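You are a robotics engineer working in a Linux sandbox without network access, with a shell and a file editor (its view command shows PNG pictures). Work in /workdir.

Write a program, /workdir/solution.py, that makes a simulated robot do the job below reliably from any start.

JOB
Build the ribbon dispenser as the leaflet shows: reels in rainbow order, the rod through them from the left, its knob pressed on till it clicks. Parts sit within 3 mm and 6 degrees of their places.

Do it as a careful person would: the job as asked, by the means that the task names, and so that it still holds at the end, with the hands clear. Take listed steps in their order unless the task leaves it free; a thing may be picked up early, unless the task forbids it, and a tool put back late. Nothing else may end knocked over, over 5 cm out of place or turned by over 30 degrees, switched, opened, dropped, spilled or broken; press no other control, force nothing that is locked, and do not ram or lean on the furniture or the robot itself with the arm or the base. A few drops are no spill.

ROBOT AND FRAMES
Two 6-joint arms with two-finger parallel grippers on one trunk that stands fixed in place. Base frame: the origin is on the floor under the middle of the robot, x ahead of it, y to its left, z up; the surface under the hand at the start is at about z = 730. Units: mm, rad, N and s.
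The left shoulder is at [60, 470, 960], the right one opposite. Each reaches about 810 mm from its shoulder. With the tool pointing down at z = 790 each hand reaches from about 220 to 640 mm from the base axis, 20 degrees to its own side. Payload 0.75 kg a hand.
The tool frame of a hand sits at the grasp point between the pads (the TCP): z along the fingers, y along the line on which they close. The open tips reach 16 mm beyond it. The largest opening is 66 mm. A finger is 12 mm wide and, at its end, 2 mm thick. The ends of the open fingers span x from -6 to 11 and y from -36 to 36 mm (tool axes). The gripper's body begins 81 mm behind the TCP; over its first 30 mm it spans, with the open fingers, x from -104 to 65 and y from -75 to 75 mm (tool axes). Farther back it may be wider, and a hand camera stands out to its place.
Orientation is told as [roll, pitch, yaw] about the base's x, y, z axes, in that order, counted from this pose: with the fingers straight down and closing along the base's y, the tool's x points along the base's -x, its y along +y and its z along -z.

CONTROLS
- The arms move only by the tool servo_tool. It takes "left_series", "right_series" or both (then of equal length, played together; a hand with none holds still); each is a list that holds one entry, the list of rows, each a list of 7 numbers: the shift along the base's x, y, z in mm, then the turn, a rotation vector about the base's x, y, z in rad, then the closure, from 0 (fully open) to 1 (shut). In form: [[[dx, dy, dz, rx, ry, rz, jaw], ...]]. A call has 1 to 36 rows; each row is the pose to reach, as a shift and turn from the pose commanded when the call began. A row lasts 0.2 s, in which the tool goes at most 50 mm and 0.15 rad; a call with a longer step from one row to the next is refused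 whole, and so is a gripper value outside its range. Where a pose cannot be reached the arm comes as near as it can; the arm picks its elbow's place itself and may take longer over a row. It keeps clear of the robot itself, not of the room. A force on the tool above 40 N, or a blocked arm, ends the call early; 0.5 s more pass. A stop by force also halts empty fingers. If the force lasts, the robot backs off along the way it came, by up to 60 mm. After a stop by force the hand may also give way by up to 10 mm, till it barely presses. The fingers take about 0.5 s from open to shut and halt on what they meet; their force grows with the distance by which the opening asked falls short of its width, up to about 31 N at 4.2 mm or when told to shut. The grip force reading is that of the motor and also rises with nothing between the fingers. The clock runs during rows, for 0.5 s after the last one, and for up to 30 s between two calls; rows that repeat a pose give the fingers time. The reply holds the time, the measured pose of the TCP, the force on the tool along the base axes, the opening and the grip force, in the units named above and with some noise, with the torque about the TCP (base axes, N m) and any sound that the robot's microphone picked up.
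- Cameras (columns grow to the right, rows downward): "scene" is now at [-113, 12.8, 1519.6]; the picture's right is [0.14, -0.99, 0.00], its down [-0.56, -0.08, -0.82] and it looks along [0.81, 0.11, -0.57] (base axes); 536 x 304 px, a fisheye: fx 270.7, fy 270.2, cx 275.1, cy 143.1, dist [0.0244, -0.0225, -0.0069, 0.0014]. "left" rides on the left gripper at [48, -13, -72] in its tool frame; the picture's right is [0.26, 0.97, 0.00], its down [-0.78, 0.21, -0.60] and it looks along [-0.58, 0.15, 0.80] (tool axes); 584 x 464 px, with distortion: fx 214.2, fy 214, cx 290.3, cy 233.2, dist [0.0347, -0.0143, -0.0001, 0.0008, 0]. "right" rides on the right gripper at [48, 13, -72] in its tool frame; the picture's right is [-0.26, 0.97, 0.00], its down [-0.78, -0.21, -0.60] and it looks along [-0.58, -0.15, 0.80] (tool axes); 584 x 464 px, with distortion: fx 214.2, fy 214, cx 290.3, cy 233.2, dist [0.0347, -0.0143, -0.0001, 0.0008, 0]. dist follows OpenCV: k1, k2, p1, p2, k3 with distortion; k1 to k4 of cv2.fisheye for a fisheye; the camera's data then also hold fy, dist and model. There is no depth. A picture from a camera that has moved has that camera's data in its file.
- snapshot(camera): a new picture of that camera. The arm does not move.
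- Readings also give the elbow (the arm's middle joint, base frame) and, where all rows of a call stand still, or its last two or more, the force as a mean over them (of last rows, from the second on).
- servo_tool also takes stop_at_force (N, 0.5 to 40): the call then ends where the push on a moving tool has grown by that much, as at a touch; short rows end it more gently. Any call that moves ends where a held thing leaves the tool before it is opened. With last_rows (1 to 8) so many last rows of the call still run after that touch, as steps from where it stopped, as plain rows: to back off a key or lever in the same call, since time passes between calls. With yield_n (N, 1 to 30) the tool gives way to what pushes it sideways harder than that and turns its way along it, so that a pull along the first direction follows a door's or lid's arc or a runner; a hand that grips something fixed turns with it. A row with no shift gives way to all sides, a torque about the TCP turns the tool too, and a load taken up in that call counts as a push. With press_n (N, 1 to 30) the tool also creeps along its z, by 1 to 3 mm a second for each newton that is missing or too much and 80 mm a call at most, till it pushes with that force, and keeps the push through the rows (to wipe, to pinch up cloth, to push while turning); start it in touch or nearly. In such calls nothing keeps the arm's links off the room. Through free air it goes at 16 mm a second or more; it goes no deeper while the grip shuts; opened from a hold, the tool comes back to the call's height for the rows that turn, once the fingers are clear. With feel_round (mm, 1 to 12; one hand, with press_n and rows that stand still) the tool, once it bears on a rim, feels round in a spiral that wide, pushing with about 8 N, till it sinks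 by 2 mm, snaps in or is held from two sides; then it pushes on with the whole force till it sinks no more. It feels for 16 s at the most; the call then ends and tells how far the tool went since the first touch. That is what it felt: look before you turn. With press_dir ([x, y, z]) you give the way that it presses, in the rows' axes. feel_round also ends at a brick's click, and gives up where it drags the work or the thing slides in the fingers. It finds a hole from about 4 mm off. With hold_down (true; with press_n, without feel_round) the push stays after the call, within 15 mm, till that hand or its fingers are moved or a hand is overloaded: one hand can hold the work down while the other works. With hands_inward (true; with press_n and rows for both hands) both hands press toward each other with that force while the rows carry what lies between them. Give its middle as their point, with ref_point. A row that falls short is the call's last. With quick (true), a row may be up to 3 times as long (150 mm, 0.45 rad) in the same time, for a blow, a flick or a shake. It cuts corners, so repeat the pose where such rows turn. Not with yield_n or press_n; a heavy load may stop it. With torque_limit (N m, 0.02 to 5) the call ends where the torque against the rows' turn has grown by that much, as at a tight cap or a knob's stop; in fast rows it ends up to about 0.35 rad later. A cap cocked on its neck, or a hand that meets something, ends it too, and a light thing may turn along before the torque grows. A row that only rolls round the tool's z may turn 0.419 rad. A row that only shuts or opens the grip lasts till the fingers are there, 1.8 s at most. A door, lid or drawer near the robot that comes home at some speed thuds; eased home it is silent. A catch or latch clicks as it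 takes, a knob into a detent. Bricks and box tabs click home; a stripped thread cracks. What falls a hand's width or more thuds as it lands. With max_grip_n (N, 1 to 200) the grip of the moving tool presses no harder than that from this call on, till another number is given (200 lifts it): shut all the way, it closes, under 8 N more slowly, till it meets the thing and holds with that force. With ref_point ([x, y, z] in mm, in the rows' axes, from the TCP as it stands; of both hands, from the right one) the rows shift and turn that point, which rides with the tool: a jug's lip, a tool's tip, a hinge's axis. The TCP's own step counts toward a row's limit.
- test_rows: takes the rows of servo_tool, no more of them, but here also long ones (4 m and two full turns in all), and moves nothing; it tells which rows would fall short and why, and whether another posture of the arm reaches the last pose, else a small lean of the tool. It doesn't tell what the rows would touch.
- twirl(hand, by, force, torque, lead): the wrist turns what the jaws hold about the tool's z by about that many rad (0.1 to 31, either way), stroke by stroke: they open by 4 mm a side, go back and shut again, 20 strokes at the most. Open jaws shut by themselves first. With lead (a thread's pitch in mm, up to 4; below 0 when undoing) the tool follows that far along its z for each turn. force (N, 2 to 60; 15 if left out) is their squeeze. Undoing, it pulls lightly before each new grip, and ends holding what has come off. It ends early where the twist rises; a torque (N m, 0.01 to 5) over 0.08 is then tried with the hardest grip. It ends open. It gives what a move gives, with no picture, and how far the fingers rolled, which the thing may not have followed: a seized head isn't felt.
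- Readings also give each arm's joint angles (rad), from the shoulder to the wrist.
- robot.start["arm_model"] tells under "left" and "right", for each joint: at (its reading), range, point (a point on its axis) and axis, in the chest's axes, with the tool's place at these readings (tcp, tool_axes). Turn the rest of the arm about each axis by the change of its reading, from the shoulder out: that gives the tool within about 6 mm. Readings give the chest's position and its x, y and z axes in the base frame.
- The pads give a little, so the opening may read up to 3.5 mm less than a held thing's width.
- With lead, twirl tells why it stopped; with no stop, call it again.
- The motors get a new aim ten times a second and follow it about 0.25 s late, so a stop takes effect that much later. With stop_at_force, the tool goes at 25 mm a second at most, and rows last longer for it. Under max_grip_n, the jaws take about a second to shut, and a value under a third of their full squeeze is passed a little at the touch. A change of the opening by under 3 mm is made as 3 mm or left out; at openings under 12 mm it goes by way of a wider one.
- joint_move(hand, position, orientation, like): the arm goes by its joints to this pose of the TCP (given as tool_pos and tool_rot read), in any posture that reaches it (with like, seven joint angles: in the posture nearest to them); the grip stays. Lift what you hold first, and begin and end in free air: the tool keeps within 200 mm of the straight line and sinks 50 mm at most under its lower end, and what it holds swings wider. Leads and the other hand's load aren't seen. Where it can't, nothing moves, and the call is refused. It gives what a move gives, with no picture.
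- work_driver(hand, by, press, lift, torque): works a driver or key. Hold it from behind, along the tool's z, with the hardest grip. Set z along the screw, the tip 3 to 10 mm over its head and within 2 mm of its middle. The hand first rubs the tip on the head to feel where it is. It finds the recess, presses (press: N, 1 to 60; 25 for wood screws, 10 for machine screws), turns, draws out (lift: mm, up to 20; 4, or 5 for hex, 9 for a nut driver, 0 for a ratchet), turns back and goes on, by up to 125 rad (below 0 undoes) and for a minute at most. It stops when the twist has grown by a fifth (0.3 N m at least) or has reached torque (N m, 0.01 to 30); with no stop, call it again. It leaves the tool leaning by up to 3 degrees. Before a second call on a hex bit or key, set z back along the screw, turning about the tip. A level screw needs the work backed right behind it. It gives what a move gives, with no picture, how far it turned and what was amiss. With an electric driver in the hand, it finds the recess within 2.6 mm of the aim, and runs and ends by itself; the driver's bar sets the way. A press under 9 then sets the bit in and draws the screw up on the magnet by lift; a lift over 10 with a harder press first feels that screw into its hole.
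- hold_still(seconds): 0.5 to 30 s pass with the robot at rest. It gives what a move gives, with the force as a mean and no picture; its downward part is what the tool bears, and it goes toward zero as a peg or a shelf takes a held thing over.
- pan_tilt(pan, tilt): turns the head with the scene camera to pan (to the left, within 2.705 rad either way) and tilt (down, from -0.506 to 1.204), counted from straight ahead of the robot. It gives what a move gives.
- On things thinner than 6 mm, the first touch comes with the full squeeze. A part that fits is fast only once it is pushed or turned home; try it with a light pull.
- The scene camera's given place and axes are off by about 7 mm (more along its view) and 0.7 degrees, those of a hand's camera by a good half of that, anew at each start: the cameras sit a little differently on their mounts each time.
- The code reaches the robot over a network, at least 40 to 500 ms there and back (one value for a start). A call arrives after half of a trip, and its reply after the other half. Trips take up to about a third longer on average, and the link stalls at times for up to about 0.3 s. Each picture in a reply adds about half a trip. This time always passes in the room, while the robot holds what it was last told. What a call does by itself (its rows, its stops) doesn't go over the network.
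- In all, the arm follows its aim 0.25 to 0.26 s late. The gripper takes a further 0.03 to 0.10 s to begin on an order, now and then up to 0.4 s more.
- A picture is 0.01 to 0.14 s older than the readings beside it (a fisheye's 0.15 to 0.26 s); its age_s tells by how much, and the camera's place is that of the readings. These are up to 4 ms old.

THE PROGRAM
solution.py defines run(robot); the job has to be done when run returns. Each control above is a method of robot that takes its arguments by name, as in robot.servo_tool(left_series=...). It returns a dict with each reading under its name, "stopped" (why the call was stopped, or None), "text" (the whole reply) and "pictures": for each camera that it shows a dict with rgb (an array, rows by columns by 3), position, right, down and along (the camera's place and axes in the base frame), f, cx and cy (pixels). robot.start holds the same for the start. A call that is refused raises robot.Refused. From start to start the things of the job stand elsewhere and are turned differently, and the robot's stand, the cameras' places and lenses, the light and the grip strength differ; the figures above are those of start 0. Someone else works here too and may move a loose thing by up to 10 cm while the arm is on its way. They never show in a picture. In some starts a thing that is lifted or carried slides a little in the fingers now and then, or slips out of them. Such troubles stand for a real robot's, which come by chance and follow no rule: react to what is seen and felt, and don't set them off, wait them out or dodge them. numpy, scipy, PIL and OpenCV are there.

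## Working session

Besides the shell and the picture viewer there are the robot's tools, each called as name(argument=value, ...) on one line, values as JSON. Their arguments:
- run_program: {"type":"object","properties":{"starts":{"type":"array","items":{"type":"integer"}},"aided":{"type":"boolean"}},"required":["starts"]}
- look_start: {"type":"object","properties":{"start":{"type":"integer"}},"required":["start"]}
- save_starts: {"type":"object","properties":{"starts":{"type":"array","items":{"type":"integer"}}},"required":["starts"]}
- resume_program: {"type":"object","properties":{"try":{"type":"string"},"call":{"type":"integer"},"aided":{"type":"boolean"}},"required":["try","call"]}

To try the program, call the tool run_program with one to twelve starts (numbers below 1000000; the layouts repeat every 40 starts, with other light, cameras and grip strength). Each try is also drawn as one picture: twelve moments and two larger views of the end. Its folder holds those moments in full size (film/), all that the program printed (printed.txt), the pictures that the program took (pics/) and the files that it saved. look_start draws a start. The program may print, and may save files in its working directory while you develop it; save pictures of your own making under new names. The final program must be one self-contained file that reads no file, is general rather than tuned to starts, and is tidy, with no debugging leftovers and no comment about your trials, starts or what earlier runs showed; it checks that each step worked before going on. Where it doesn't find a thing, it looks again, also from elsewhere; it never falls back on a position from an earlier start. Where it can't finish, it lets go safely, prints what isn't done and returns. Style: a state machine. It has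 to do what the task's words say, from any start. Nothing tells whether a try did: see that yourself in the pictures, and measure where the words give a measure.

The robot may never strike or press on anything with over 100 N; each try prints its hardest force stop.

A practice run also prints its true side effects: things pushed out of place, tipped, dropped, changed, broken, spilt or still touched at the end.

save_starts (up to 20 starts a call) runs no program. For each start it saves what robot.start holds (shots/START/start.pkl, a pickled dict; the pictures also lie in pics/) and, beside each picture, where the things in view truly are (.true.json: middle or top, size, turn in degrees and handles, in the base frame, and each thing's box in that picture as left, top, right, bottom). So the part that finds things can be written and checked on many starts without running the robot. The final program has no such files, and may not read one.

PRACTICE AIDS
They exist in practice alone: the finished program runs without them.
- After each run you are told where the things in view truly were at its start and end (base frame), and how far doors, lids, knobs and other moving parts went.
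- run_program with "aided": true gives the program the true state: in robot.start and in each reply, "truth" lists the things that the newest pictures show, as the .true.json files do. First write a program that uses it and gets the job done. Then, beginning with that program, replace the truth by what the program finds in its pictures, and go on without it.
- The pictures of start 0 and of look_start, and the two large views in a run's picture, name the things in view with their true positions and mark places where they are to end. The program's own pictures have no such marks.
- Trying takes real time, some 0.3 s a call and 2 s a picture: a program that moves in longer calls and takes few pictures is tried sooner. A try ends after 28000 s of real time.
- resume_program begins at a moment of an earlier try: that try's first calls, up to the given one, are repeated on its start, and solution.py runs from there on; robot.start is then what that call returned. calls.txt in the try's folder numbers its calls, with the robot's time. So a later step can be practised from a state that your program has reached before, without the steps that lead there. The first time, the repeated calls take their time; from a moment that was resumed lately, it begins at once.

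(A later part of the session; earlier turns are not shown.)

```bash
cd /workdir; cat src/h_job.py
```

```text
# ---------------------------------------------------------------- the job

SURVEY_VIEWS = ((0.0, 0.6, 270), (1.3, 0.6, 210), (0.0, 1.0, 240), (-1.2, 0.5, 200), (-2.2, 0.35, 190), (0.3, 0.25, 200))
HEAD_POSES = ((0.0, 0.75), (0.3, 0.65), (-0.3, 0.65), (0.0, 1.0))
REGRASP_COST = 1.5
MOST_SETBACKS = 10
KNOB_FORCES = (4, 8, 11, 13, 15, 17, 19, 21, 23, 25)
CHEEK_SEAT = BASE_TOP - TAB_DEPTH


def camera_toward_robot(tool):
    """A preference for poses whose camera sees the work from the front."""
    return 0.5 * (1 + tool[0, 0])


def camera_at_left(tool):
    return 0.5 * (1 - tool[1, 0])


def from_the_end(grasps, inward):
    """The grasps that slant in along the rod with the camera above, which leaves room for the other hand."""
    return [grasp for grasp in grasps if inward * grasp.pose[1, 2] > 0.45 and inward * grasp.pose[1, 0] > 0.45]


def offsets_round(step, way):
    """Shifts to try across a way: none at first, then a ring of them."""
    first = unit(np.cross(way, X))
    angles = np.array([0, 3, 1.5, 4.5, 0.75, 3.75, 2.25, 5.25]) * np.pi / 3
    ring = step * (np.outer(np.cos(angles), first) + np.outer(np.sin(angles), np.cross(way, first)))
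    return np.vstack([np.zeros((2, 3)), ring])


class Task:
    """A line of the leaflet: a part, its place on the base, and the state that puts it there."""

    def __init__(self, part, place, state, arms, preference=camera_toward_robot, grasps=None, heights=(0,)):
        self.part, self.place, self.state, self.arms = part, pose(place), state, arms
        self.preference, self.grasps, self.heights = preference, grasps or part.kind.grasps, heights
        self.done, self.setbacks = False, 0


class Job:
    """The state machine: each state does one thing, checks it, and returns the next state."""

    def __init__(self, robot):
        self.robot = robot
        self.bench = Bench(robot)
        self.head_poses = list(HEAD_POSES)
        self.scene = robot.start["pictures"]["scene"]
        self.tasks, self.inspected = [], False
        self.task = self.part = self.plan = self.arm = self.delivery = self.clear = self.view = None

    def run(self, state=None):
        state = state or self.find_kit
        while state:
            state = self.step(state)

    def step(self, state):
        try:
            return state()
        except (Interrupted, self.robot.Refused) as trouble:
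            print(trouble)
            if state == self.finish:
                return self.report
            if self.task is None:
                return self.turn_head
            self.task.setbacks += 1
            return self.recover if self.task.setbacks <= 2 * MOST_SETBACKS else self.finish

    # ------------------------------------------------------------ getting to know the table

    def find_kit(self):
        board, match = find_board(View(self.scene), self.bench.resting())
        if match < 0.45:
            return self.turn_head
        for arm in self.bench.arms:
            arm.place_board(board)
        return self.survey

    def turn_head(self):
        if not self.head_poses:
            print("the kit is not to be made out")
            return self.finish
        pan, tilt = self.head_poses.pop(0)
        self.robot.pan_tilt(pan=pan, tilt=tilt)
        self.robot.hold_still(seconds=0.5)
        self.scene = self.robot.snapshot(camera="scene")["pictures"]["scene"]
        return self.find_kit

    def survey(self):
        """Calibrates each arm with views of the kit, in which it also tells the reels apart and looks for the rail."""
        bench, views = self.bench, []
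        for arm in (bench.right, bench.left):
            target = np.clip(carry(arm.root, (400, -arm.side * 290, 0)), (-70, -220, 0), (30, 260, 0))
            seen = []
            for heading, tilt, distance in SURVEY_VIEWS:
                bench.travel(arm, bench.viewpoint(arm, target, distance, -arm.side * heading, tilt))
                seen += [view for view in [bench.look(arm)] if view.located]
            if len(seen) < 3:
                raise Interrupted(f"the {arm.name} camera does not make out the kit")
            views += seen
        bench.refine_base(views)
        bench.sort_reels(views)
        any(bench.spot(bench.rail, view) for view in views)
        self.tasks = self.leaflet()
        return self.choose

    def leaflet(self):
        bench = self.bench
        cheeks = [Task(cheek, (0, side * CHEEK_Y, CHEEK_SEAT), self.seat_cheek, bench.arms, grasps=FACE_GRASPS)
                  for cheek, side in zip(bench.cheeks, SIGNS)]
        reels = [Task(reel, (0, (2.5 - i) * POCKET_PITCH, REEL_REST), self.lay_reel, bench.arms, heights=(0, 2, 4, 6, 8))
                 for i, reel in enumerate(bench.reels)]
        return cheeks + reels + [
            Task(bench.rod, (0, ROD_END, ROD_HEIGHT), self.thread_rod, [bench.left], camera_at_left),
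            Task(bench.knob, (0, -ROD_END, ROD_HEIGHT), self.offer_knob, [bench.right], None,
                 from_the_end(KNOB_KIND.grasps, 1)),
            Task(bench.rail, (0, 0, CHEEK_SEAT + CHEEK_TOP + 5), self.fit_rail, bench.arms)]

    def choose(self):
        """Picks the leaflet's next line. The work so far is inspected before the rod and the rail, and at the end."""
        task = next((task for task in self.tasks if not task.done), None)
        if not self.inspected and (task is None or task.part in (self.bench.rod, self.bench.rail)):
            return self.inspect
        if task is None or task.setbacks > MOST_SETBACKS:
            return self.finish
        self.task, self.part = task, task.part
        return self.find if self.part.pose is None else self.prepare

    def inspect(self):
        """Measures the parts that were placed. One that is off is done again, unless the rod runs through it."""
        bench = self.bench
        views = []
        for arm, tool in bench.over_the_base():
            arm.opening = FULL_OPENING
            bench.travel(arm, tool)
            views.append(bench.look(arm))
        bench.refine_base(views)
        threaded = bench.rod.pose is not None and bench.on_axis(bench.rod, bench.rod.pose)
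        for task in self.tasks:
            if task.done and not self.in_place(task, views) and (task.part is bench.rail or not threaded):
                task.done = False
                task.setbacks += 1
        self.inspected = True
        return self.choose

    def in_place(self, task, views):
        bench, part = self.bench, task.part
        if not bench.refit(part, views, (1.5, 1.5, 1.5), (2, 2, 2)):
            print(f"the {part.name} is not seen where it was left")
            return False
        shift, angle = misfit(part, part.pose, bench.base @ task.place)
        if shift > 2.5 or angle > 5:
            print(f"the {part.name} is {shift:.1f} mm and {angle:.1f} degrees off its place")
        return shift <= 2.5 and angle <= 5

    # ------------------------------------------------------------ fetching a part

    def find(self):
        """Looks for the part from one place after another."""
        bench, part = self.bench, self.part
        near = np.array([-100.0, 0, 0]) if part.pose is None else carry(part.pose, part.shape.corners).mean(0)
        likely = [frame for frame in [part.pose, bench.base @ self.task.place, *part.stands] if frame is not None]
        part.pose = None
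        for arm, tool in bench.lookouts(near):
            arm.opening = FULL_OPENING
            bench.travel(arm, tool)
            if bench.spot(part, bench.look(arm), likely):
                return self.prepare
        print(f"the {part.name} is nowhere to be seen")
        return self.finish

    def stations(self):
        """The part's place in the dispenser, and the free spots where it can be set down."""
        bench, task, part = self.bench, self.task, self.part
        obstacles = bench.obstacles(part)
        return (Station(part, bench.base @ task.place, obstacles, task.preference, task.heights),
                [Station(part, place, obstacles, task.preference) for place in bench.free_places(part)])

    def prepare(self):
        """Plans to carry the part to its place, or to a free spot first where it has to be taken anew."""
        bench, task, part = self.bench, self.task, self.part
        target, rests = self.stations()
        source = Station(part, part.pose, target.obstacles, task.preference)
        self.plan, self.delivery = plan_carry(source, target, task.arms, task.grasps), task.state
        bound = self.plan.cost - REGRASP_COST
        for rest in rests if bound > 1 and not bench.on_axis(part, part.pose) else []:
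            second = plan_carry(rest, target, task.arms, task.grasps, bound)
            first = plan_carry(source, rest, bench.arms, part.kind.grasps, bound - second.cost)
            if first.arm is not None:
                self.plan, self.delivery, bound = first, self.set_down, first.cost + second.cost - 0.3
        if self.plan.arm is None:
            raise Interrupted(f"no grasp is found for the {part.name}")
        self.arm, self.inspected = self.plan.arm, False
        return self.take

    def take(self):
        """Shuts a hand on the part, after seeing it from above and again between the fingers."""
        bench, arm, part, grasp = self.bench, self.arm, self.part, self.plan.grasp
        part.pose, arm.opening = self.plan.start, grasp.opening
        bench.travel(arm, part.pose @ grasp.pose @ pose(-50 * Z))
        if not bench.refit(part, [bench.look(arm)]):
            raise Interrupted(f"the {part.name} is not where it was")
        bench.reach(arm, part.pose @ grasp.pose, 1.5)
        if not bench.refit(part, [bench.look(arm)], (1, 1, 0.3)):
            raise Interrupted(f"the {part.name} is not between the fingers")
        arm.set_opening(0)
        if not arm.grips(grasp):
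            raise Interrupted(f"the fingers missed the {part.name}")
        bench.note_grip(part, grasp, bench.look(arm, free=False))
        if bench.on_axis(part, part.pose):
            return self.push_rod if part is bench.rod else self.back_rod
        self.clear = shifted(arm.load(), 35 * Z)
        arm.move(arm.holding(self.clear), pace=8, free=False)
        return self.review_grip

    def review_grip(self):
        """Keeps to the plan if the part sits in the fingers as it was meant to; else finds where it can still go."""
        bench, arm, part = self.bench, self.arm, self.part
        bench.watch_grip(bench.look(arm))
        giving_up = self.task.setbacks > MOST_SETBACKS
        if giving_up or self.plan.upset_by(part.grip):
            target, rests = self.stations()
            choices = [(self.task.state, target)] * (self.delivery != self.set_down and not giving_up)
            grip = inverse(part.grip)
            for self.delivery, station in choices + [(self.set_down, rest) for rest in rests]:
                end = station.best(station.options(arm, grip), grip, part.grasp)[1]
                if end is not None:
                    self.plan.end, self.plan.grip = end, part.grip
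                    break
            else:
                self.plan.end, self.plan.grip = bench.lowered(part, arm.load()), part.grip
        return self.delivery

    def approach(self, offset):
        """Carries the part to an offset from its end pose and looks again at it and the base; gives that pose."""
        bench, arm, base = self.bench, self.arm, self.bench.base
        self.clear = shifted(self.plan.end, offset)
        bench.travel(arm, arm.holding(self.clear))
        self.view = bench.look(arm)
        if self.delivery != self.set_down:
            bench.refine_base([self.view])
            self.plan.end = bench.base @ inverse(base) @ self.plan.end
        bench.watch_grip(self.view)
        if self.plan.upset_by(self.part.grip):
            raise Interrupted(f"the {self.part.name} has slid in the fingers")
        return self.plan.end

    def release(self):
        bench, arm, part = self.bench, self.arm, self.part
        bench.unload()
        part.pose, part.grip, arm.held = self.plan.end, None, None
        arm.set_opening(part.grasp.opening)
        arm.move(arm.tool() @ pose(-50 * Z), pace=8, free=False)
        return self.check

    def check(self):
        """Sees whether the part has stayed where it was left."""
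        bench, task, part = self.bench, self.task, self.part
        views = [bench.look(self.arm)]
        if self.delivery == self.set_down:
            if not bench.refit(part, views, (1.5, 1.5, 1.5), (2, 2, 2)):
                raise Interrupted(f"the {part.name} is not where it was set down")
            return self.choose
        part.pose = pose((bench.base @ task.place)[:3, 3], part.pose[:3, :3])
        task.done = self.in_place(task, views)
        if not task.done:
            raise Interrupted(f"the {part.name} has to be done again")
        return self.choose

    # ------------------------------------------------------------ putting each kind of part in its place

    def set_down(self):
        arm, end = self.arm, self.approach(25 * Z)
        self.bench.reach(arm, arm.holding(shifted(end, 4 * Z)), 1.5)
        self.bench.watch_grip(self.bench.look(arm))
        arm.press(end[:3, 3], (arm.holding(end), -Z, 4))
        return self.release

    def seat_cheek(self):
        """Dips a corner of the tab into the slot, slides it against two walls, and rights the cheek going down."""
        bench, arm, end = self.bench, self.arm, self.approach(30 * Z)
        sides = np.array([1, np.sign(end[1, 3]), 1])
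        top = shifted(end, TAB_DEPTH * Z)
        corner = top[:3, 3] - sides * (18, 5, 0)

        def stage(shift, inward, backward, force=(0, 0, 0), rows=0):
            leaning = turned_about(top, corner, np.radians([inward * sides[1], -backward, 0]))
            return arm.holding(shifted(leaning, sides * shift)), sides * force, rows

        arm.move(stage((3, 2, 5), 6, 6)[0], pace=5)
        bench.watch_grip(bench.look(arm))
        bench.reach(arm, stage((3, 2, 2.5), 6, 6)[0], 1.2, 4)
        arm.press(corner, stage((3, 2, -1), 6, 6, (0, 0, -1.5), 3), stage((3, -1, -1.5), 6, 6, (0, -3, -1.5), 5),
                  stage((3, 0, -3), 4, 6, (0, -1, -1), 3), stage((-1, 0, -3), 1, 6, (-1.5, 0, -1), 5),
                  stage((-1, 0, -6), 0, 3, (-1.5, 0, -2), 3), stage((0, 0, -TAB_DEPTH), 0, 0, (0, 0, -3), 5))
        if bench.watch_grip(bench.look(arm, free=False))[2, 3] > end[2, 3] + 2.5:
            raise Interrupted("the cheek has not gone into its slot")
        return self.release

    def lay_reel(self):
        bench, arm, end = self.bench, self.arm, self.approach(32 * Z)
        bench.reach(arm, arm.holding(pose(np.r_[end[:2, 3], REEL_REST + 16.5], end[:3, :3])), 1.0, 6)
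        arm.move(arm.holding(end), pace=4, free=False)
        if bench.watch_grip(bench.look(arm, free=False))[2, 3] > max(end[2, 3], REEL_REST + 5) + 3:
            raise Interrupted(f"the {self.part.name} has not gone into its pocket")
        return self.release

    def threaded(self, depth, beside=0.0):
        """The rod through the left bore, aimed at or beside the right one, its tip so far past the left cheek's face."""
        far, near = (carry(cheek.pose, BORE_HEIGHT * Z) for cheek in self.bench.cheeks)
        axis, axes = unit(near - far - beside), self.plan.end[:3, :3]
        return pose(near + (SHAFT_LENGTH + 5 - depth) * axis, turn(np.cross(axes[:, 1], axis)) @ axes)

    def depth(self):
        return self.threaded(0)[1, 3] - self.arm.load()[1, 3]

    def thread_rod(self):
        self.approach((SHAFT_LENGTH + 13) * Y)
        return self.push_rod

    def push_rod(self):
        """Finds the left bore with the tip, pushes the rod through the reels, and finds the right bore."""
        aim = Aim(self.arm, -Y, -SHAFT_LENGTH * Y)
        home = SHAFT_LENGTH + CHEEK_Y + 5.6 - ROD_END
        if self.depth() < 6:
            aim.enter([shifted(self.threaded(0), shift) for shift in offsets_round(2.0, Y)], 10, 5.5)
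        for depth in np.linspace(25, 2 * CHEEK_Y - 15, 8):
            if depth > self.depth() and aim.go(self.threaded(depth))[0] > 8:
                raise Interrupted("the rod has met a reel")
        if self.depth() < 2 * CHEEK_Y + 6:
            aim.enter([self.threaded(2 * CHEEK_Y, shift) for shift in offsets_round(2.2, Y)], 10, 5.5)
        for _ in range(3):
            more = home - self.depth()
            if abs(more) > 0.7:
                aim.go(self.threaded(home + np.clip(more / 4, -2, 2)))
        return self.release

    def offer_knob(self):
        """Brings the knob to the rod's end and measures where that is."""
        bench = self.bench
        self.approach((0, -30, 28))
        if not bench.refit(bench.rod, [self.view], (0.7, 1.5, 0.4), (0.2, 0.2, 0.3)):
            print("the rod's end is not seen well")
        return self.back_rod

    def back_rod(self):
        """Sets the left hand's shut fingertips behind the rod's head, where that is to end."""
        bench, arm, rod = self.bench, self.bench.left, self.bench.rod
        home = pose((bench.base @ pose((0, ROD_END, ROD_HEIGHT)))[:3, 3])
        station = Station(rod, home, bench.obstacles(rod))
        plan = plan_carry(station, station, [arm], from_the_end(BACKING_POSES, -1))
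        if plan.arm is None:
            raise Interrupted("the rod's head cannot be reached")
        arm.opening = 0
        bench.travel(arm, shifted(plan.end @ plan.grasp.pose, 25 * Y))
        if not bench.refit(rod, [bench.look(arm)], (0.5, 2, 0.4), (0.2, 0.2, 0.3)):
            raise Interrupted("the rod's head is not where it was")
        bench.reach(arm, shifted(plan.end @ plan.grasp.pose, 5 * Y), 1.0, 6)
        bench.look(arm)
        bench.reach(arm, plan.end @ plan.grasp.pose, 0.8, 3)
        rod.pose = shifted(rod.pose, min(home[1, 3] - rod.pose[1, 3], 0) * Y)
        return self.set_knob

    def set_knob(self):
        bench, arm = self.bench, self.arm
        tip = pose(carry(bench.rod.pose, -SHAFT_LENGTH * Y), self.plan.end[:3, :3])
        self.clear = shifted(tip, -15 * Y)
        if not bench.on_axis(bench.knob, arm.load()):
            bench.reach(arm, arm.holding(self.clear), 1.5, 6)
            bench.watch_grip(bench.look(arm))
            Aim(arm, Y, np.zeros(3)).enter([shifted(tip, shift) for shift in offsets_round(1.8, Y)], 8, 5.5)
        return self.press_knob

    def press_knob(self):
        """Both hands push along the rod, harder and harder, till the knob clicks."""
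        bench = self.bench
        homes = {arm: arm.tool() for arm in bench.arms}
        for force in KNOB_FORCES:
            closed = (self.arm.tool() - homes[self.arm] - bench.left.tool() + homes[bench.left])[1, 3]
            if closed > 7.5:
                break
            goals = {bench.left: homes[bench.left], self.arm: shifted(homes[self.arm], closed * Y)}
            heard = drive({arm: arm.pressing(arm.tool()[:3, 3], [(goal, force * np.array([0, -arm.side, -0.08]), 4)])
                           for arm, goal in goals.items()})
            say('force', force, [difference(a.tool(), homes[a])[:3] for a in bench.arms])
            if "snap" in heard or "click" in heard:
                break
        bench.unload()
        return self.tug_knob

    def tug_knob(self):
        """Tries the knob with a light pull, which draws it off the rod if it is not fast, and centres the rod."""
        bench, arm = self.bench, self.arm
        if bench.left in bench.working:
            bench.left.move(shifted(bench.left.tool(), 20 * Y), pace=6, free=False)
            bench.park(bench.left)
        start = arm.tool()
        arm.press(arm.load()[:3, 3], (start, np.array([0, -3.0, 0]), 5))
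        say('tug', difference(arm.tool(), start)[:3])
        if arm.load()[1, 3] < self.plan.end[1, 3] - 7:
            arm.move(arm.holding(self.clear), pace=5, free=False)
            raise Interrupted("the knob is not fast on the rod")
        for _ in range(3):
            bench.unload()
            more = self.plan.end[1, 3] - arm.load()[1, 3]
            if abs(more) > 0.7:
                arm.move(shifted(start, (arm.tool()[1, 3] + more - start[1, 3]) * Y), pace=3, free=False)
        bench.rod.pose = shifted(bench.rod.pose, (arm.load()[1, 3] + 2 * ROD_END - bench.rod.pose[1, 3]) * Y)
        return self.release

    def fit_rail(self):
        """Lowers one end of the rail onto its peg, brings the other over the second peg, and levels it going down."""
        bench, arm = self.bench, self.arm
        end = self.approach(25 * Z)
        first, second = sorted((carry(cheek.pose, PEG_TIP * Z) for cheek in bench.cheeks),
                               key=lambda peg: -peg @ arm.tool()[:3, 0])
        way = unit((second - first) * [1, 1, 0])
        axes = turn(np.cross(end[:3, 1] * np.sign(end[:3, 1] @ way), way)) @ end[:3, :3]
        beside = offsets_round(1.0, Z)[self.task.setbacks % 10]

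        def over(peg, first_height, second_height):
            """The rail with one hole over a peg, and with the mouths of its holes at these heights over the pegs."""
            middle = peg + beside + np.sign((first + second - 2 * peg) @ way) * CHEEK_Y * way
            slope = (second_height - first_height) / (2 * CHEEK_Y) * np.cross(way, Z)
            return pose(middle + (5 + (first_height + second_height) / 2) * Z, turn(slope) @ axes)

        bench.reach(arm, arm.holding(over(first, 5, 13)), 1.0, 6)
        bench.watch_grip(bench.look(arm))
        aim = Aim(arm, -Z, np.zeros(3))
        for _ in range(3):
            if aim.go(over(first, 7, 15), over(first, 2.5, 10.5))[1] < 0.7:
                break
        aim.go(over(first, -4.5, 3.5))
        say('rail', difference(bench.watch_grip(bench.look(arm, free=False)), over(first, -4.5, 3.5)) * [1, 1, 1, 57, 57, 57])
        aim.go(over(second, -4.5, 3.5))
        aim.go(over(second, -5, -4.5))
        arm.press(end[:3, 3], (arm.holding(end), -3 * Z, 5))
        shift, angle = misfit(bench.rail, bench.watch_grip(bench.look(arm, free=False)), end)
        say('rail', shift, angle)
        if shift > 2.5 or angle > 2:
            raise Interrupted("the rail has not gone onto both pegs")
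        return self.release

    # ------------------------------------------------------------ trouble, and the end

    def recover(self):
        """Backs the empty hands out, and goes on according to whether the part is still held."""
        bench = self.bench
        for arm in bench.working:
            if arm.held is not None and not arm.grips():
                arm.held.pose, arm.held.grip, arm.held = arm.load(), None, None
        bench.unload()
        for arm in bench.working:
            if arm.held is None and bench.room(arm, arm.angles) < 20:
                if arm.opening > 0 or arm is self.arm:
                    arm.set_opening(max(arm.opening, min(arm.width + 14, FULL_OPENING)))
                arm.move(arm.tool() @ pose(-40 * Z), pace=8, free=False)
        if self.part.grip is not None:
            return self.withdraw
        return self.choose if self.task.done or self.task.setbacks > MOST_SETBACKS else self.find

    def withdraw(self):
        """Draws the held part back the way it went in."""
        bench, arm, part = self.bench, self.arm, self.part
        if bench.on_axis(part, arm.load()):
            if part is bench.knob:
                return self.tug_knob
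            aim = Aim(arm, Y, -SHAFT_LENGTH * Y)
            for depth in np.linspace(self.depth(), -16, int(self.depth() / 20) + 3)[1:]:
                aim.go(self.threaded(depth))
        else:
            arm.move(arm.holding(self.clear), pace=6, free=False)
        return self.review_grip

    def finish(self):
        """Lets go of what is still held and puts the hands away."""
        for arm in list(self.bench.working):
            if arm.held is not None:
                arm.held.grip, arm.held = None, None
                arm.set_opening(min(arm.width + 14, FULL_OPENING))
                arm.move(arm.tool() @ pose(-40 * Z), pace=8, free=False)
            self.bench.park(arm)
        return self.report

    def report(self):
        missing = [task.part.name for task in self.tasks if not task.done] if self.tasks else ["the whole dispenser"]
        print("not done: " + ", ".join(missing) if missing else "the dispenser is built")


def run(robot):
    Job(robot).run()
```

```bash
cd /workdir; cat src/e_arm.py
```

```text
# ---------------------------------------------------------------- the arms

UPPER_ARM, ELBOW_OFFSET = np.hypot(300, 59.55), np.arctan2(59.55, 300)
FOREARM, HAND_LENGTH, WRIST_REACH = 300.0, 199.8, 597.0
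JOINT_RANGE = np.array([[-3.0, -1.7, 0.3, -2.95, 0.15, -2.95], [3.0, 1.2, 3.0, 2.95, 2.1, 2.95]])
FINGERS_DOWN = np.diag([-1.0, 1.0, -1.0])
FULL_OPENING = 66.0
JOINT_STIFFNESS = np.array([80.0, 220, 220, 120, 150, 100])


class Interrupted(Exception):
    """A step went another way than planned."""


def about_y(angle):
    c, s = np.cos(angle), np.sin(angle)
    return np.array([[c, 0, s], [0, 1, 0], [-s, 0, c]])


def about_z(angle):
    c, s = np.cos(angle), np.sin(angle)
    return np.array([[c, -s, 0], [s, c, 0], [0, 0, 1]])


def eased(count):
    """Shares of a way that starts and ends slowly."""
    return (1 - np.cos(np.pi * np.arange(1, count + 1) / count)) / 2


def kalman(state, covariance, rows, gaps, noise):
    gain = covariance @ rows.T @ np.linalg.inv(rows @ covariance @ rows.T + noise)
    return state + gain @ gaps, covariance - gain @ rows @ covariance


class Linkage:
    """The nominal kinematics of one arm, from its shoulder, with the elbow up."""

    def __init__(self, sense):
        self.sense = sense

    def forward(self, q):
        """The tool's pose, and the torque of gravity on each joint in N m."""
        swivel = about_z(self.sense * q[0])
        elbow = swivel @ about_y(q[1] + ELBOW_OFFSET) @ Z * UPPER_ARM
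        forearm = swivel @ about_y(q[1] + q[2])
        wrist = elbow + forearm[:, 2] * FOREARM
        rolled = forearm @ about_z(self.sense * q[3])
        axes = rolled @ about_y(q[4]) @ about_z(self.sense * q[5])
        hand, lever = 85 * axes[:, 2], skew(-Z).T * 9.81e-3
        loads = (0, swivel[:, 1] @ lever @ (1.1 * elbow + 1.9 * wrist + hand),
                 swivel[:, 1] @ lever @ (1.9 * (wrist - elbow) + hand),
                 self.sense * forearm[:, 2] @ lever @ hand, rolled[:, 1] @ lever @ hand, 0)
        return pose(wrist + axes[:, 2] * HAND_LENGTH, axes), np.array(loads)

    def backward(self, tool, reach=WRIST_REACH):
        """Joint angles for a tool pose, and by how much it lies beyond the reach."""
        wrist = tool[:3, 3] - tool[:3, 2] * HAND_LENGTH
        length = np.linalg.norm(wrist)
        span = np.clip(length, 120, reach)
        inner = np.arccos((UPPER_ARM ** 2 + span ** 2 - FOREARM ** 2) / (2 * UPPER_ARM * span))
        bend = np.arccos((span ** 2 - UPPER_ARM ** 2 - FOREARM ** 2) / (2 * UPPER_ARM * FOREARM))
        heading, lean = np.arctan2(wrist[1], wrist[0]), np.arccos(wrist[2] / length) - inner
        m = (about_z(heading) @ about_y(lean + bend)).T @ tool[:3, :3]
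        q = np.array([self.sense * heading, lean - ELBOW_OFFSET, bend + ELBOW_OFFSET,
                      self.sense * np.arctan2(m[1, 2], m[0, 2]), np.arccos(np.clip(m[2, 2], -1, 1)),
                      self.sense * np.arctan2(m[2, 1], -m[2, 0])])
        return q, abs(length - span)


class Friction:
    """Learns how far each joint rests from its command, by its load and the way it last moved."""

    def __init__(self):
        self.weights = 1e-3 * np.array([[0, 0, 2.5, 0], [0, -1.5, 3, 1.1], [0, -1.3, 2, 0.8]] + [[0, 0, 3.5, 0]] * 3)
        sigmas = [[1.5, 0, 1.5, 0], [4, 1.0, 3, 0.4], [4, 1.2, 2, 0.4]] + [[2, 6, 1.5, 1]] * 3
        self.doubts = [np.diag(1e-6 * np.square(sigma)) for sigma in sigmas]

    @staticmethod
    def features(loads, ways):
        return np.c_[np.ones(6), loads, ways, ways * np.abs(loads)]

    def lead(self, loads, ways):
        return (self.weights * self.features(loads, ways)).sum(1)

    def learn(self, loads, ways, leads):
        for j in np.flatnonzero(ways):
            row = self.features(loads, ways)[j]
            gap = np.clip(leads[j] - row @ self.weights[j], -0.015, 0.015)
            drifted = self.doubts[j] + np.diag([2e-7, 0, 5e-8, 0])
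            self.weights[j], self.doubts[j] = kalman(self.weights[j], drifted, row[None], np.array([gap]), 8e-6)


class Arm:
    """One arm with its hand and camera.

    Its errors (shoulder pose, joint offsets, sag, camera mount) are estimated from located pictures,
    so that tool poses can be read and asked for in the board frame."""

    def __init__(self, robot, name):
        self.robot, self.name = robot, name
        self.side = 1 if name == "left" else -1
        self.linkage, self.friction = Linkage(-self.side), Friction()
        start = robot.start
        chest = pose(start["chest position"], nearest_rotation(np.transpose(start["chest axes"])))
        self.shoulder = chest @ pose(start["arm_model"][name]["point"][1])
        self.mount = inverse(self.read_pose(start)) @ View(start["pictures"][name]).given
        self.opening = FULL_OPENING
        self.held, self.force = None, np.zeros(3)
        self.read(start)
        self.command, self.in_step = self.angles, False
        self.place_board(pose())

    def place_board(self, board):
        """Starts the estimate afresh from a rough pose of the board in the robot's frame."""
        self.root = inverse(board) @ self.shoulder
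        self.errors = np.zeros(24)
        self.doubt = np.diag(np.square(np.r_[20, 20, 12, 0.006, 0.006, 0.03, [0.012] * 3, [0.05] * 3,
                                             0, 0.001, 0.0015, 0.008, 0.008, 0, [2.6] * 3, [0.005] * 3]))

    def read_pose(self, reply):
        axes = Rotation.from_euler("xyz", reply[self.name + "_tool_rot"]).as_matrix() @ FINGERS_DOWN
        return pose(reply[self.name + "_tool_pos"], axes)

    def read(self, reply):
        self.angles = np.delete(reply[self.name + "_joint angles"], 2)
        self.width = reply[self.name + "_gripper_width"]

    def tool(self, q=None, errors=None):
        """The true tool pose at the given joint readings."""
        q, errors = self.angles if q is None else q, self.errors if errors is None else errors
        true = q + errors[6:12] + errors[12:18] * self.linkage.forward(q)[1]
        return nudged(self.root, errors[:6]) @ self.linkage.forward(true)[0]

    def lens(self, errors=None):
        """The camera's pose on the tool."""
        return nudged(self.mount, (self.errors if errors is None else errors)[18:])

    def joints(self, tool, nearly=False):
        """Joint readings for a true tool pose: None where it is out of reach, unless nearly will do."""
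        true, beyond = self.linkage.backward(inverse(nudged(self.root, self.errors[:6])) @ tool)
        if beyond > 0 and not nearly:
            return None
        q = true - self.errors[6:12] - self.errors[12:18] * self.linkage.forward(true)[1]
        within = np.clip(q, *JOINT_RANGE)
        return within if nearly or (within == q).all() else None

    def expected_camera(self, q, errors):
        """The camera's pose, how it changes with the errors, and the noise that the readings give it."""
        camera = self.tool(q, errors) @ self.lens(errors)
        rows = np.array([difference(self.tool(q, errors + step) @ self.lens(errors + step), camera) / 1e-4
                         for step in 1e-4 * np.eye(len(errors))]).T
        return camera, rows, rows[:, 6:12] @ rows[:, 6:12].T * 0.0007 ** 2 + spread(0.15, 0.04)

    def snapshot(self):
        """A new picture, with the camera pose expected for it and the covariance of that."""
        view = View(self.robot.snapshot(camera=self.name)["pictures"][self.name])
        read = inverse(self.shoulder) @ view.given @ inverse(self.mount)
        view.angles = self.linkage.backward(read, UPPER_ARM + FOREARM - 0.1)[0]
        if np.abs(view.angles - self.angles).max() > 0.03:
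            view.angles = self.angles
        self.doubt[6:12, 6:12] += np.eye(6) * 0.0003 ** 2
        camera, rows, noise = self.expected_camera(view.angles, self.errors)
        return view, camera, rows @ self.doubt @ rows.T + noise

    def calibrate(self, view):
        """Improves the estimate of the arm's errors with a located view."""
        errors = self.errors
        for _ in range(3):
            camera, rows, noise = self.expected_camera(view.angles, errors)
            gaps = difference(view.pose, camera) + rows @ (errors - self.errors)
            errors, doubt = kalman(self.errors, self.doubt, rows, gaps, noise + 6 * view.covariance)
        self.errors, self.doubt = errors, doubt

    def line(self, goals, pace, start=None):
        """Joint path along straight lines through tool poses, at the given mm a row."""
        path, frame = [], self.tool() if start is None else start
        for goal in goals:
            change = difference(goal, frame)
            length = max(np.linalg.norm(change[:3]), 300 * np.linalg.norm(change[3:]))
            shares = eased(int(np.ceil(1.4 * length / pace + 1e-6)))
            path += [self.joints(nudged(frame, share * change), nearly=True) for share in shares]
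            frame = goal
        return path

    def swing(self, first, last):
        """Joint path straight through joint space."""
        length = np.abs((last - first) * [14, 14, 10, 7, 7, 7]).sum()
        return [first + share * (last - first) for share in eased(int(length) + 2)]

    def commands(self, path):
        """Joint commands that make the readings follow a path in spite of friction and gravity."""
        anchor, ways, result = self.angles, np.zeros(6), []
        for q in path:
            moves = np.abs(q - anchor) > 0.0015
            ways = np.where(moves, np.sign(q - anchor), ways)
            anchor = np.where(moves | (ways * (q - anchor) > 0), q, anchor)
            result.append(anchor + self.friction.lead(self.linkage.forward(anchor)[1], ways))
        self.ways, self.force = ways, np.zeros(3)
        return result

    def commanded_pose(self, command):
        return self.shoulder @ self.linkage.forward(command)[0]

    def rows(self, commands):
        origin = self.commanded_pose(self.command)
        closure = 1 - self.opening / FULL_OPENING
        return [[*difference(self.commanded_pose(q), origin).tolist(), float(closure)] for q in commands]

    def lose_step(self):
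        """The controller changed the command itself; it is guessed until the next absolute move."""
        self.command = self.angles + self.friction.lead(self.linkage.forward(self.angles)[1], np.zeros(6))
        self.in_step = False

    def get_in_step(self):
        """In free air: an absolute move on the spot, after which the command is known again."""
        if not self.in_step:
            self.lose_step()
            goal = self.commanded_pose(self.command)
            angles = Rotation.from_matrix(goal[:3, :3] @ FINGERS_DOWN).as_euler("xyz")
            self.read(self.robot.joint_move(hand=self.name, position=goal[:3, 3].tolist(), orientation=angles.tolist(),
                                            like=np.insert(self.angles, 2, 0).tolist()))
            self.in_step = True

    def follow(self, path, free=True):
        """Moves along a joint path. In free air the outcome also teaches the friction model."""
        before = path[max(len(path) - 5, 0)] if len(path) > 5 else self.angles
        drive({self: self.commands(path)})
        if free and self.in_step:
            moved = self.ways * (self.angles - before) > 0.003
            self.friction.learn(self.linkage.forward(self.angles)[1], self.ways * moved, self.command - self.angles)

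    def move(self, *goals, pace=12.0, free=True):
        self.follow(self.line(goals, pace), free)

    def torques(self, point, force):
        """The joint torques in N m that make the hand push with a force at a point."""
        local = carry(inverse(self.tool()), point)
        speeds = [(carry(self.tool(self.angles + step), local) - point) / 1e-4 for step in 1e-4 * np.eye(6)]
        return 1e-3 * np.array(speeds) @ force

    def pressing(self, point, stages):
        """Joint commands for work in touch at a point. Each stage is a tool pose, a force and a number of rows."""
        frame, last, force, result = self.tool(), self.angles, self.force, []
        for goal, push, count in stages:
            torques = np.linspace(self.torques(point, force), self.torques(point, push), count + 1)[1:]
            for share, torque in zip(np.arange(1, count + 1) / count, torques):
                q = self.joints(between(frame, goal, share), nearly=True)
                ways = np.clip((q - last) / 0.0006 + np.clip(torque / 0.3, -1, 1), -1, 1)
                result.append(q + self.friction.lead(self.linkage.forward(q)[1], ways) + torque / JOINT_STIFFNESS)
                last = q
            frame, force = goal, push
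        self.force = force
        return result

    def press(self, point, *stages):
        drive({self: self.pressing(point, stages)})

    def grips(self, grasp=None):
        """Whether the opening is that of a part in the fingers."""
        return -5 < self.width - (grasp or self.held.grasp).width < 3.5

    def load(self):
        """The held part's pose by the readings."""
        return self.tool() @ self.held.grip

    def holding(self, frame):
        """The tool pose that puts the held part at a pose."""
        return frame @ inverse(self.held.grip)

    def set_opening(self, opening):
        self.opening = opening
        drive({self: [self.command]})


class Aim:
    """Leads a held part along a way into a narrow place, trimming out the sideways error that persists."""

    def __init__(self, arm, way, tip):
        self.arm, self.way, self.tip = arm, way, tip
        self.trim = np.zeros(6)

    def go(self, *frames):
        """Moves the part through poses; gives how far it falls short of the last, and how far its tip is beside it."""
        arm, across = self.arm, np.eye(3) - np.outer(self.way, self.way)
        arm.move(*(arm.holding(nudged(frame, self.trim)) for frame in frames), pace=5, free=False)
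        error = difference(frames[-1], arm.load())
        short = error[:3] @ self.way
        if short < 3:
            limit = np.repeat([2.5, 0.02], 3)
            self.trim = np.clip(self.trim + 0.6 * both(across) @ error, -limit, limit)
        return short, np.linalg.norm(across @ (carry(frames[-1], self.tip) - carry(arm.load(), self.tip)))

    def enter(self, mouths, depth, least):
        """Tries poses at an opening's mouth in turn, till a push to a depth takes the part in by the least depth."""
        for mouth in mouths:
            for _ in range(4):
                short, beside = self.go(shifted(mouth, -9 * self.way), shifted(mouth, -3.5 * self.way))
                if beside < 0.8:
                    break
            more = np.clip(short, 0, 4)
            if depth + more - self.go(shifted(mouth, (depth + more) * self.way))[0] > least:
                return
        raise Interrupted(f"the {self.arm.held.name} does not go in")


def drive(commands, **options):
    """Plays each arm's joint commands together, in rows and calls of the size that the controller takes.

    Returns the text of the replies, which tells of sounds."""
    arms, sounds = list(commands), ""
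    steps = [np.array([arm.command for arm in arms])]
    for goal in map(np.array, zip(*commands.values())):
        last = steps[-1]
        changes = [difference(arm.commanded_pose(b), arm.commanded_pose(a)) for arm, a, b in zip(arms, last, goal)]
        size = max(max(np.linalg.norm(c[:3]) / 42, np.linalg.norm(c[3:]) / 0.125) for c in changes)
        steps += list(np.linspace(last, goal, int(size) + 2)[1:])
    steps.append(steps[-1])
    for first in range(1, len(steps), 36):
        part = np.array(steps[first:first + 36])
        series = {arm.name + "_series": [arm.rows(part[:, i])] for i, arm in enumerate(arms)}
        reply = arms[0].robot.servo_tool(**series, **options)
        halted = reply["stopped"] or "out of reach" in reply["text"]
        for i, arm in enumerate(arms):
            arm.read(reply)
            arm.command = part[-1, i]
            if halted:
                arm.lose_step()
        if halted:
            raise Interrupted(reply["stopped"] or "a pose was out of reach")
        for arm in arms:
            if arm.held is not None and not arm.grips():
                raise Interrupted(f"the {arm.held.name} has slipped out")
        sounds += reply["text"]
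    return sounds
```

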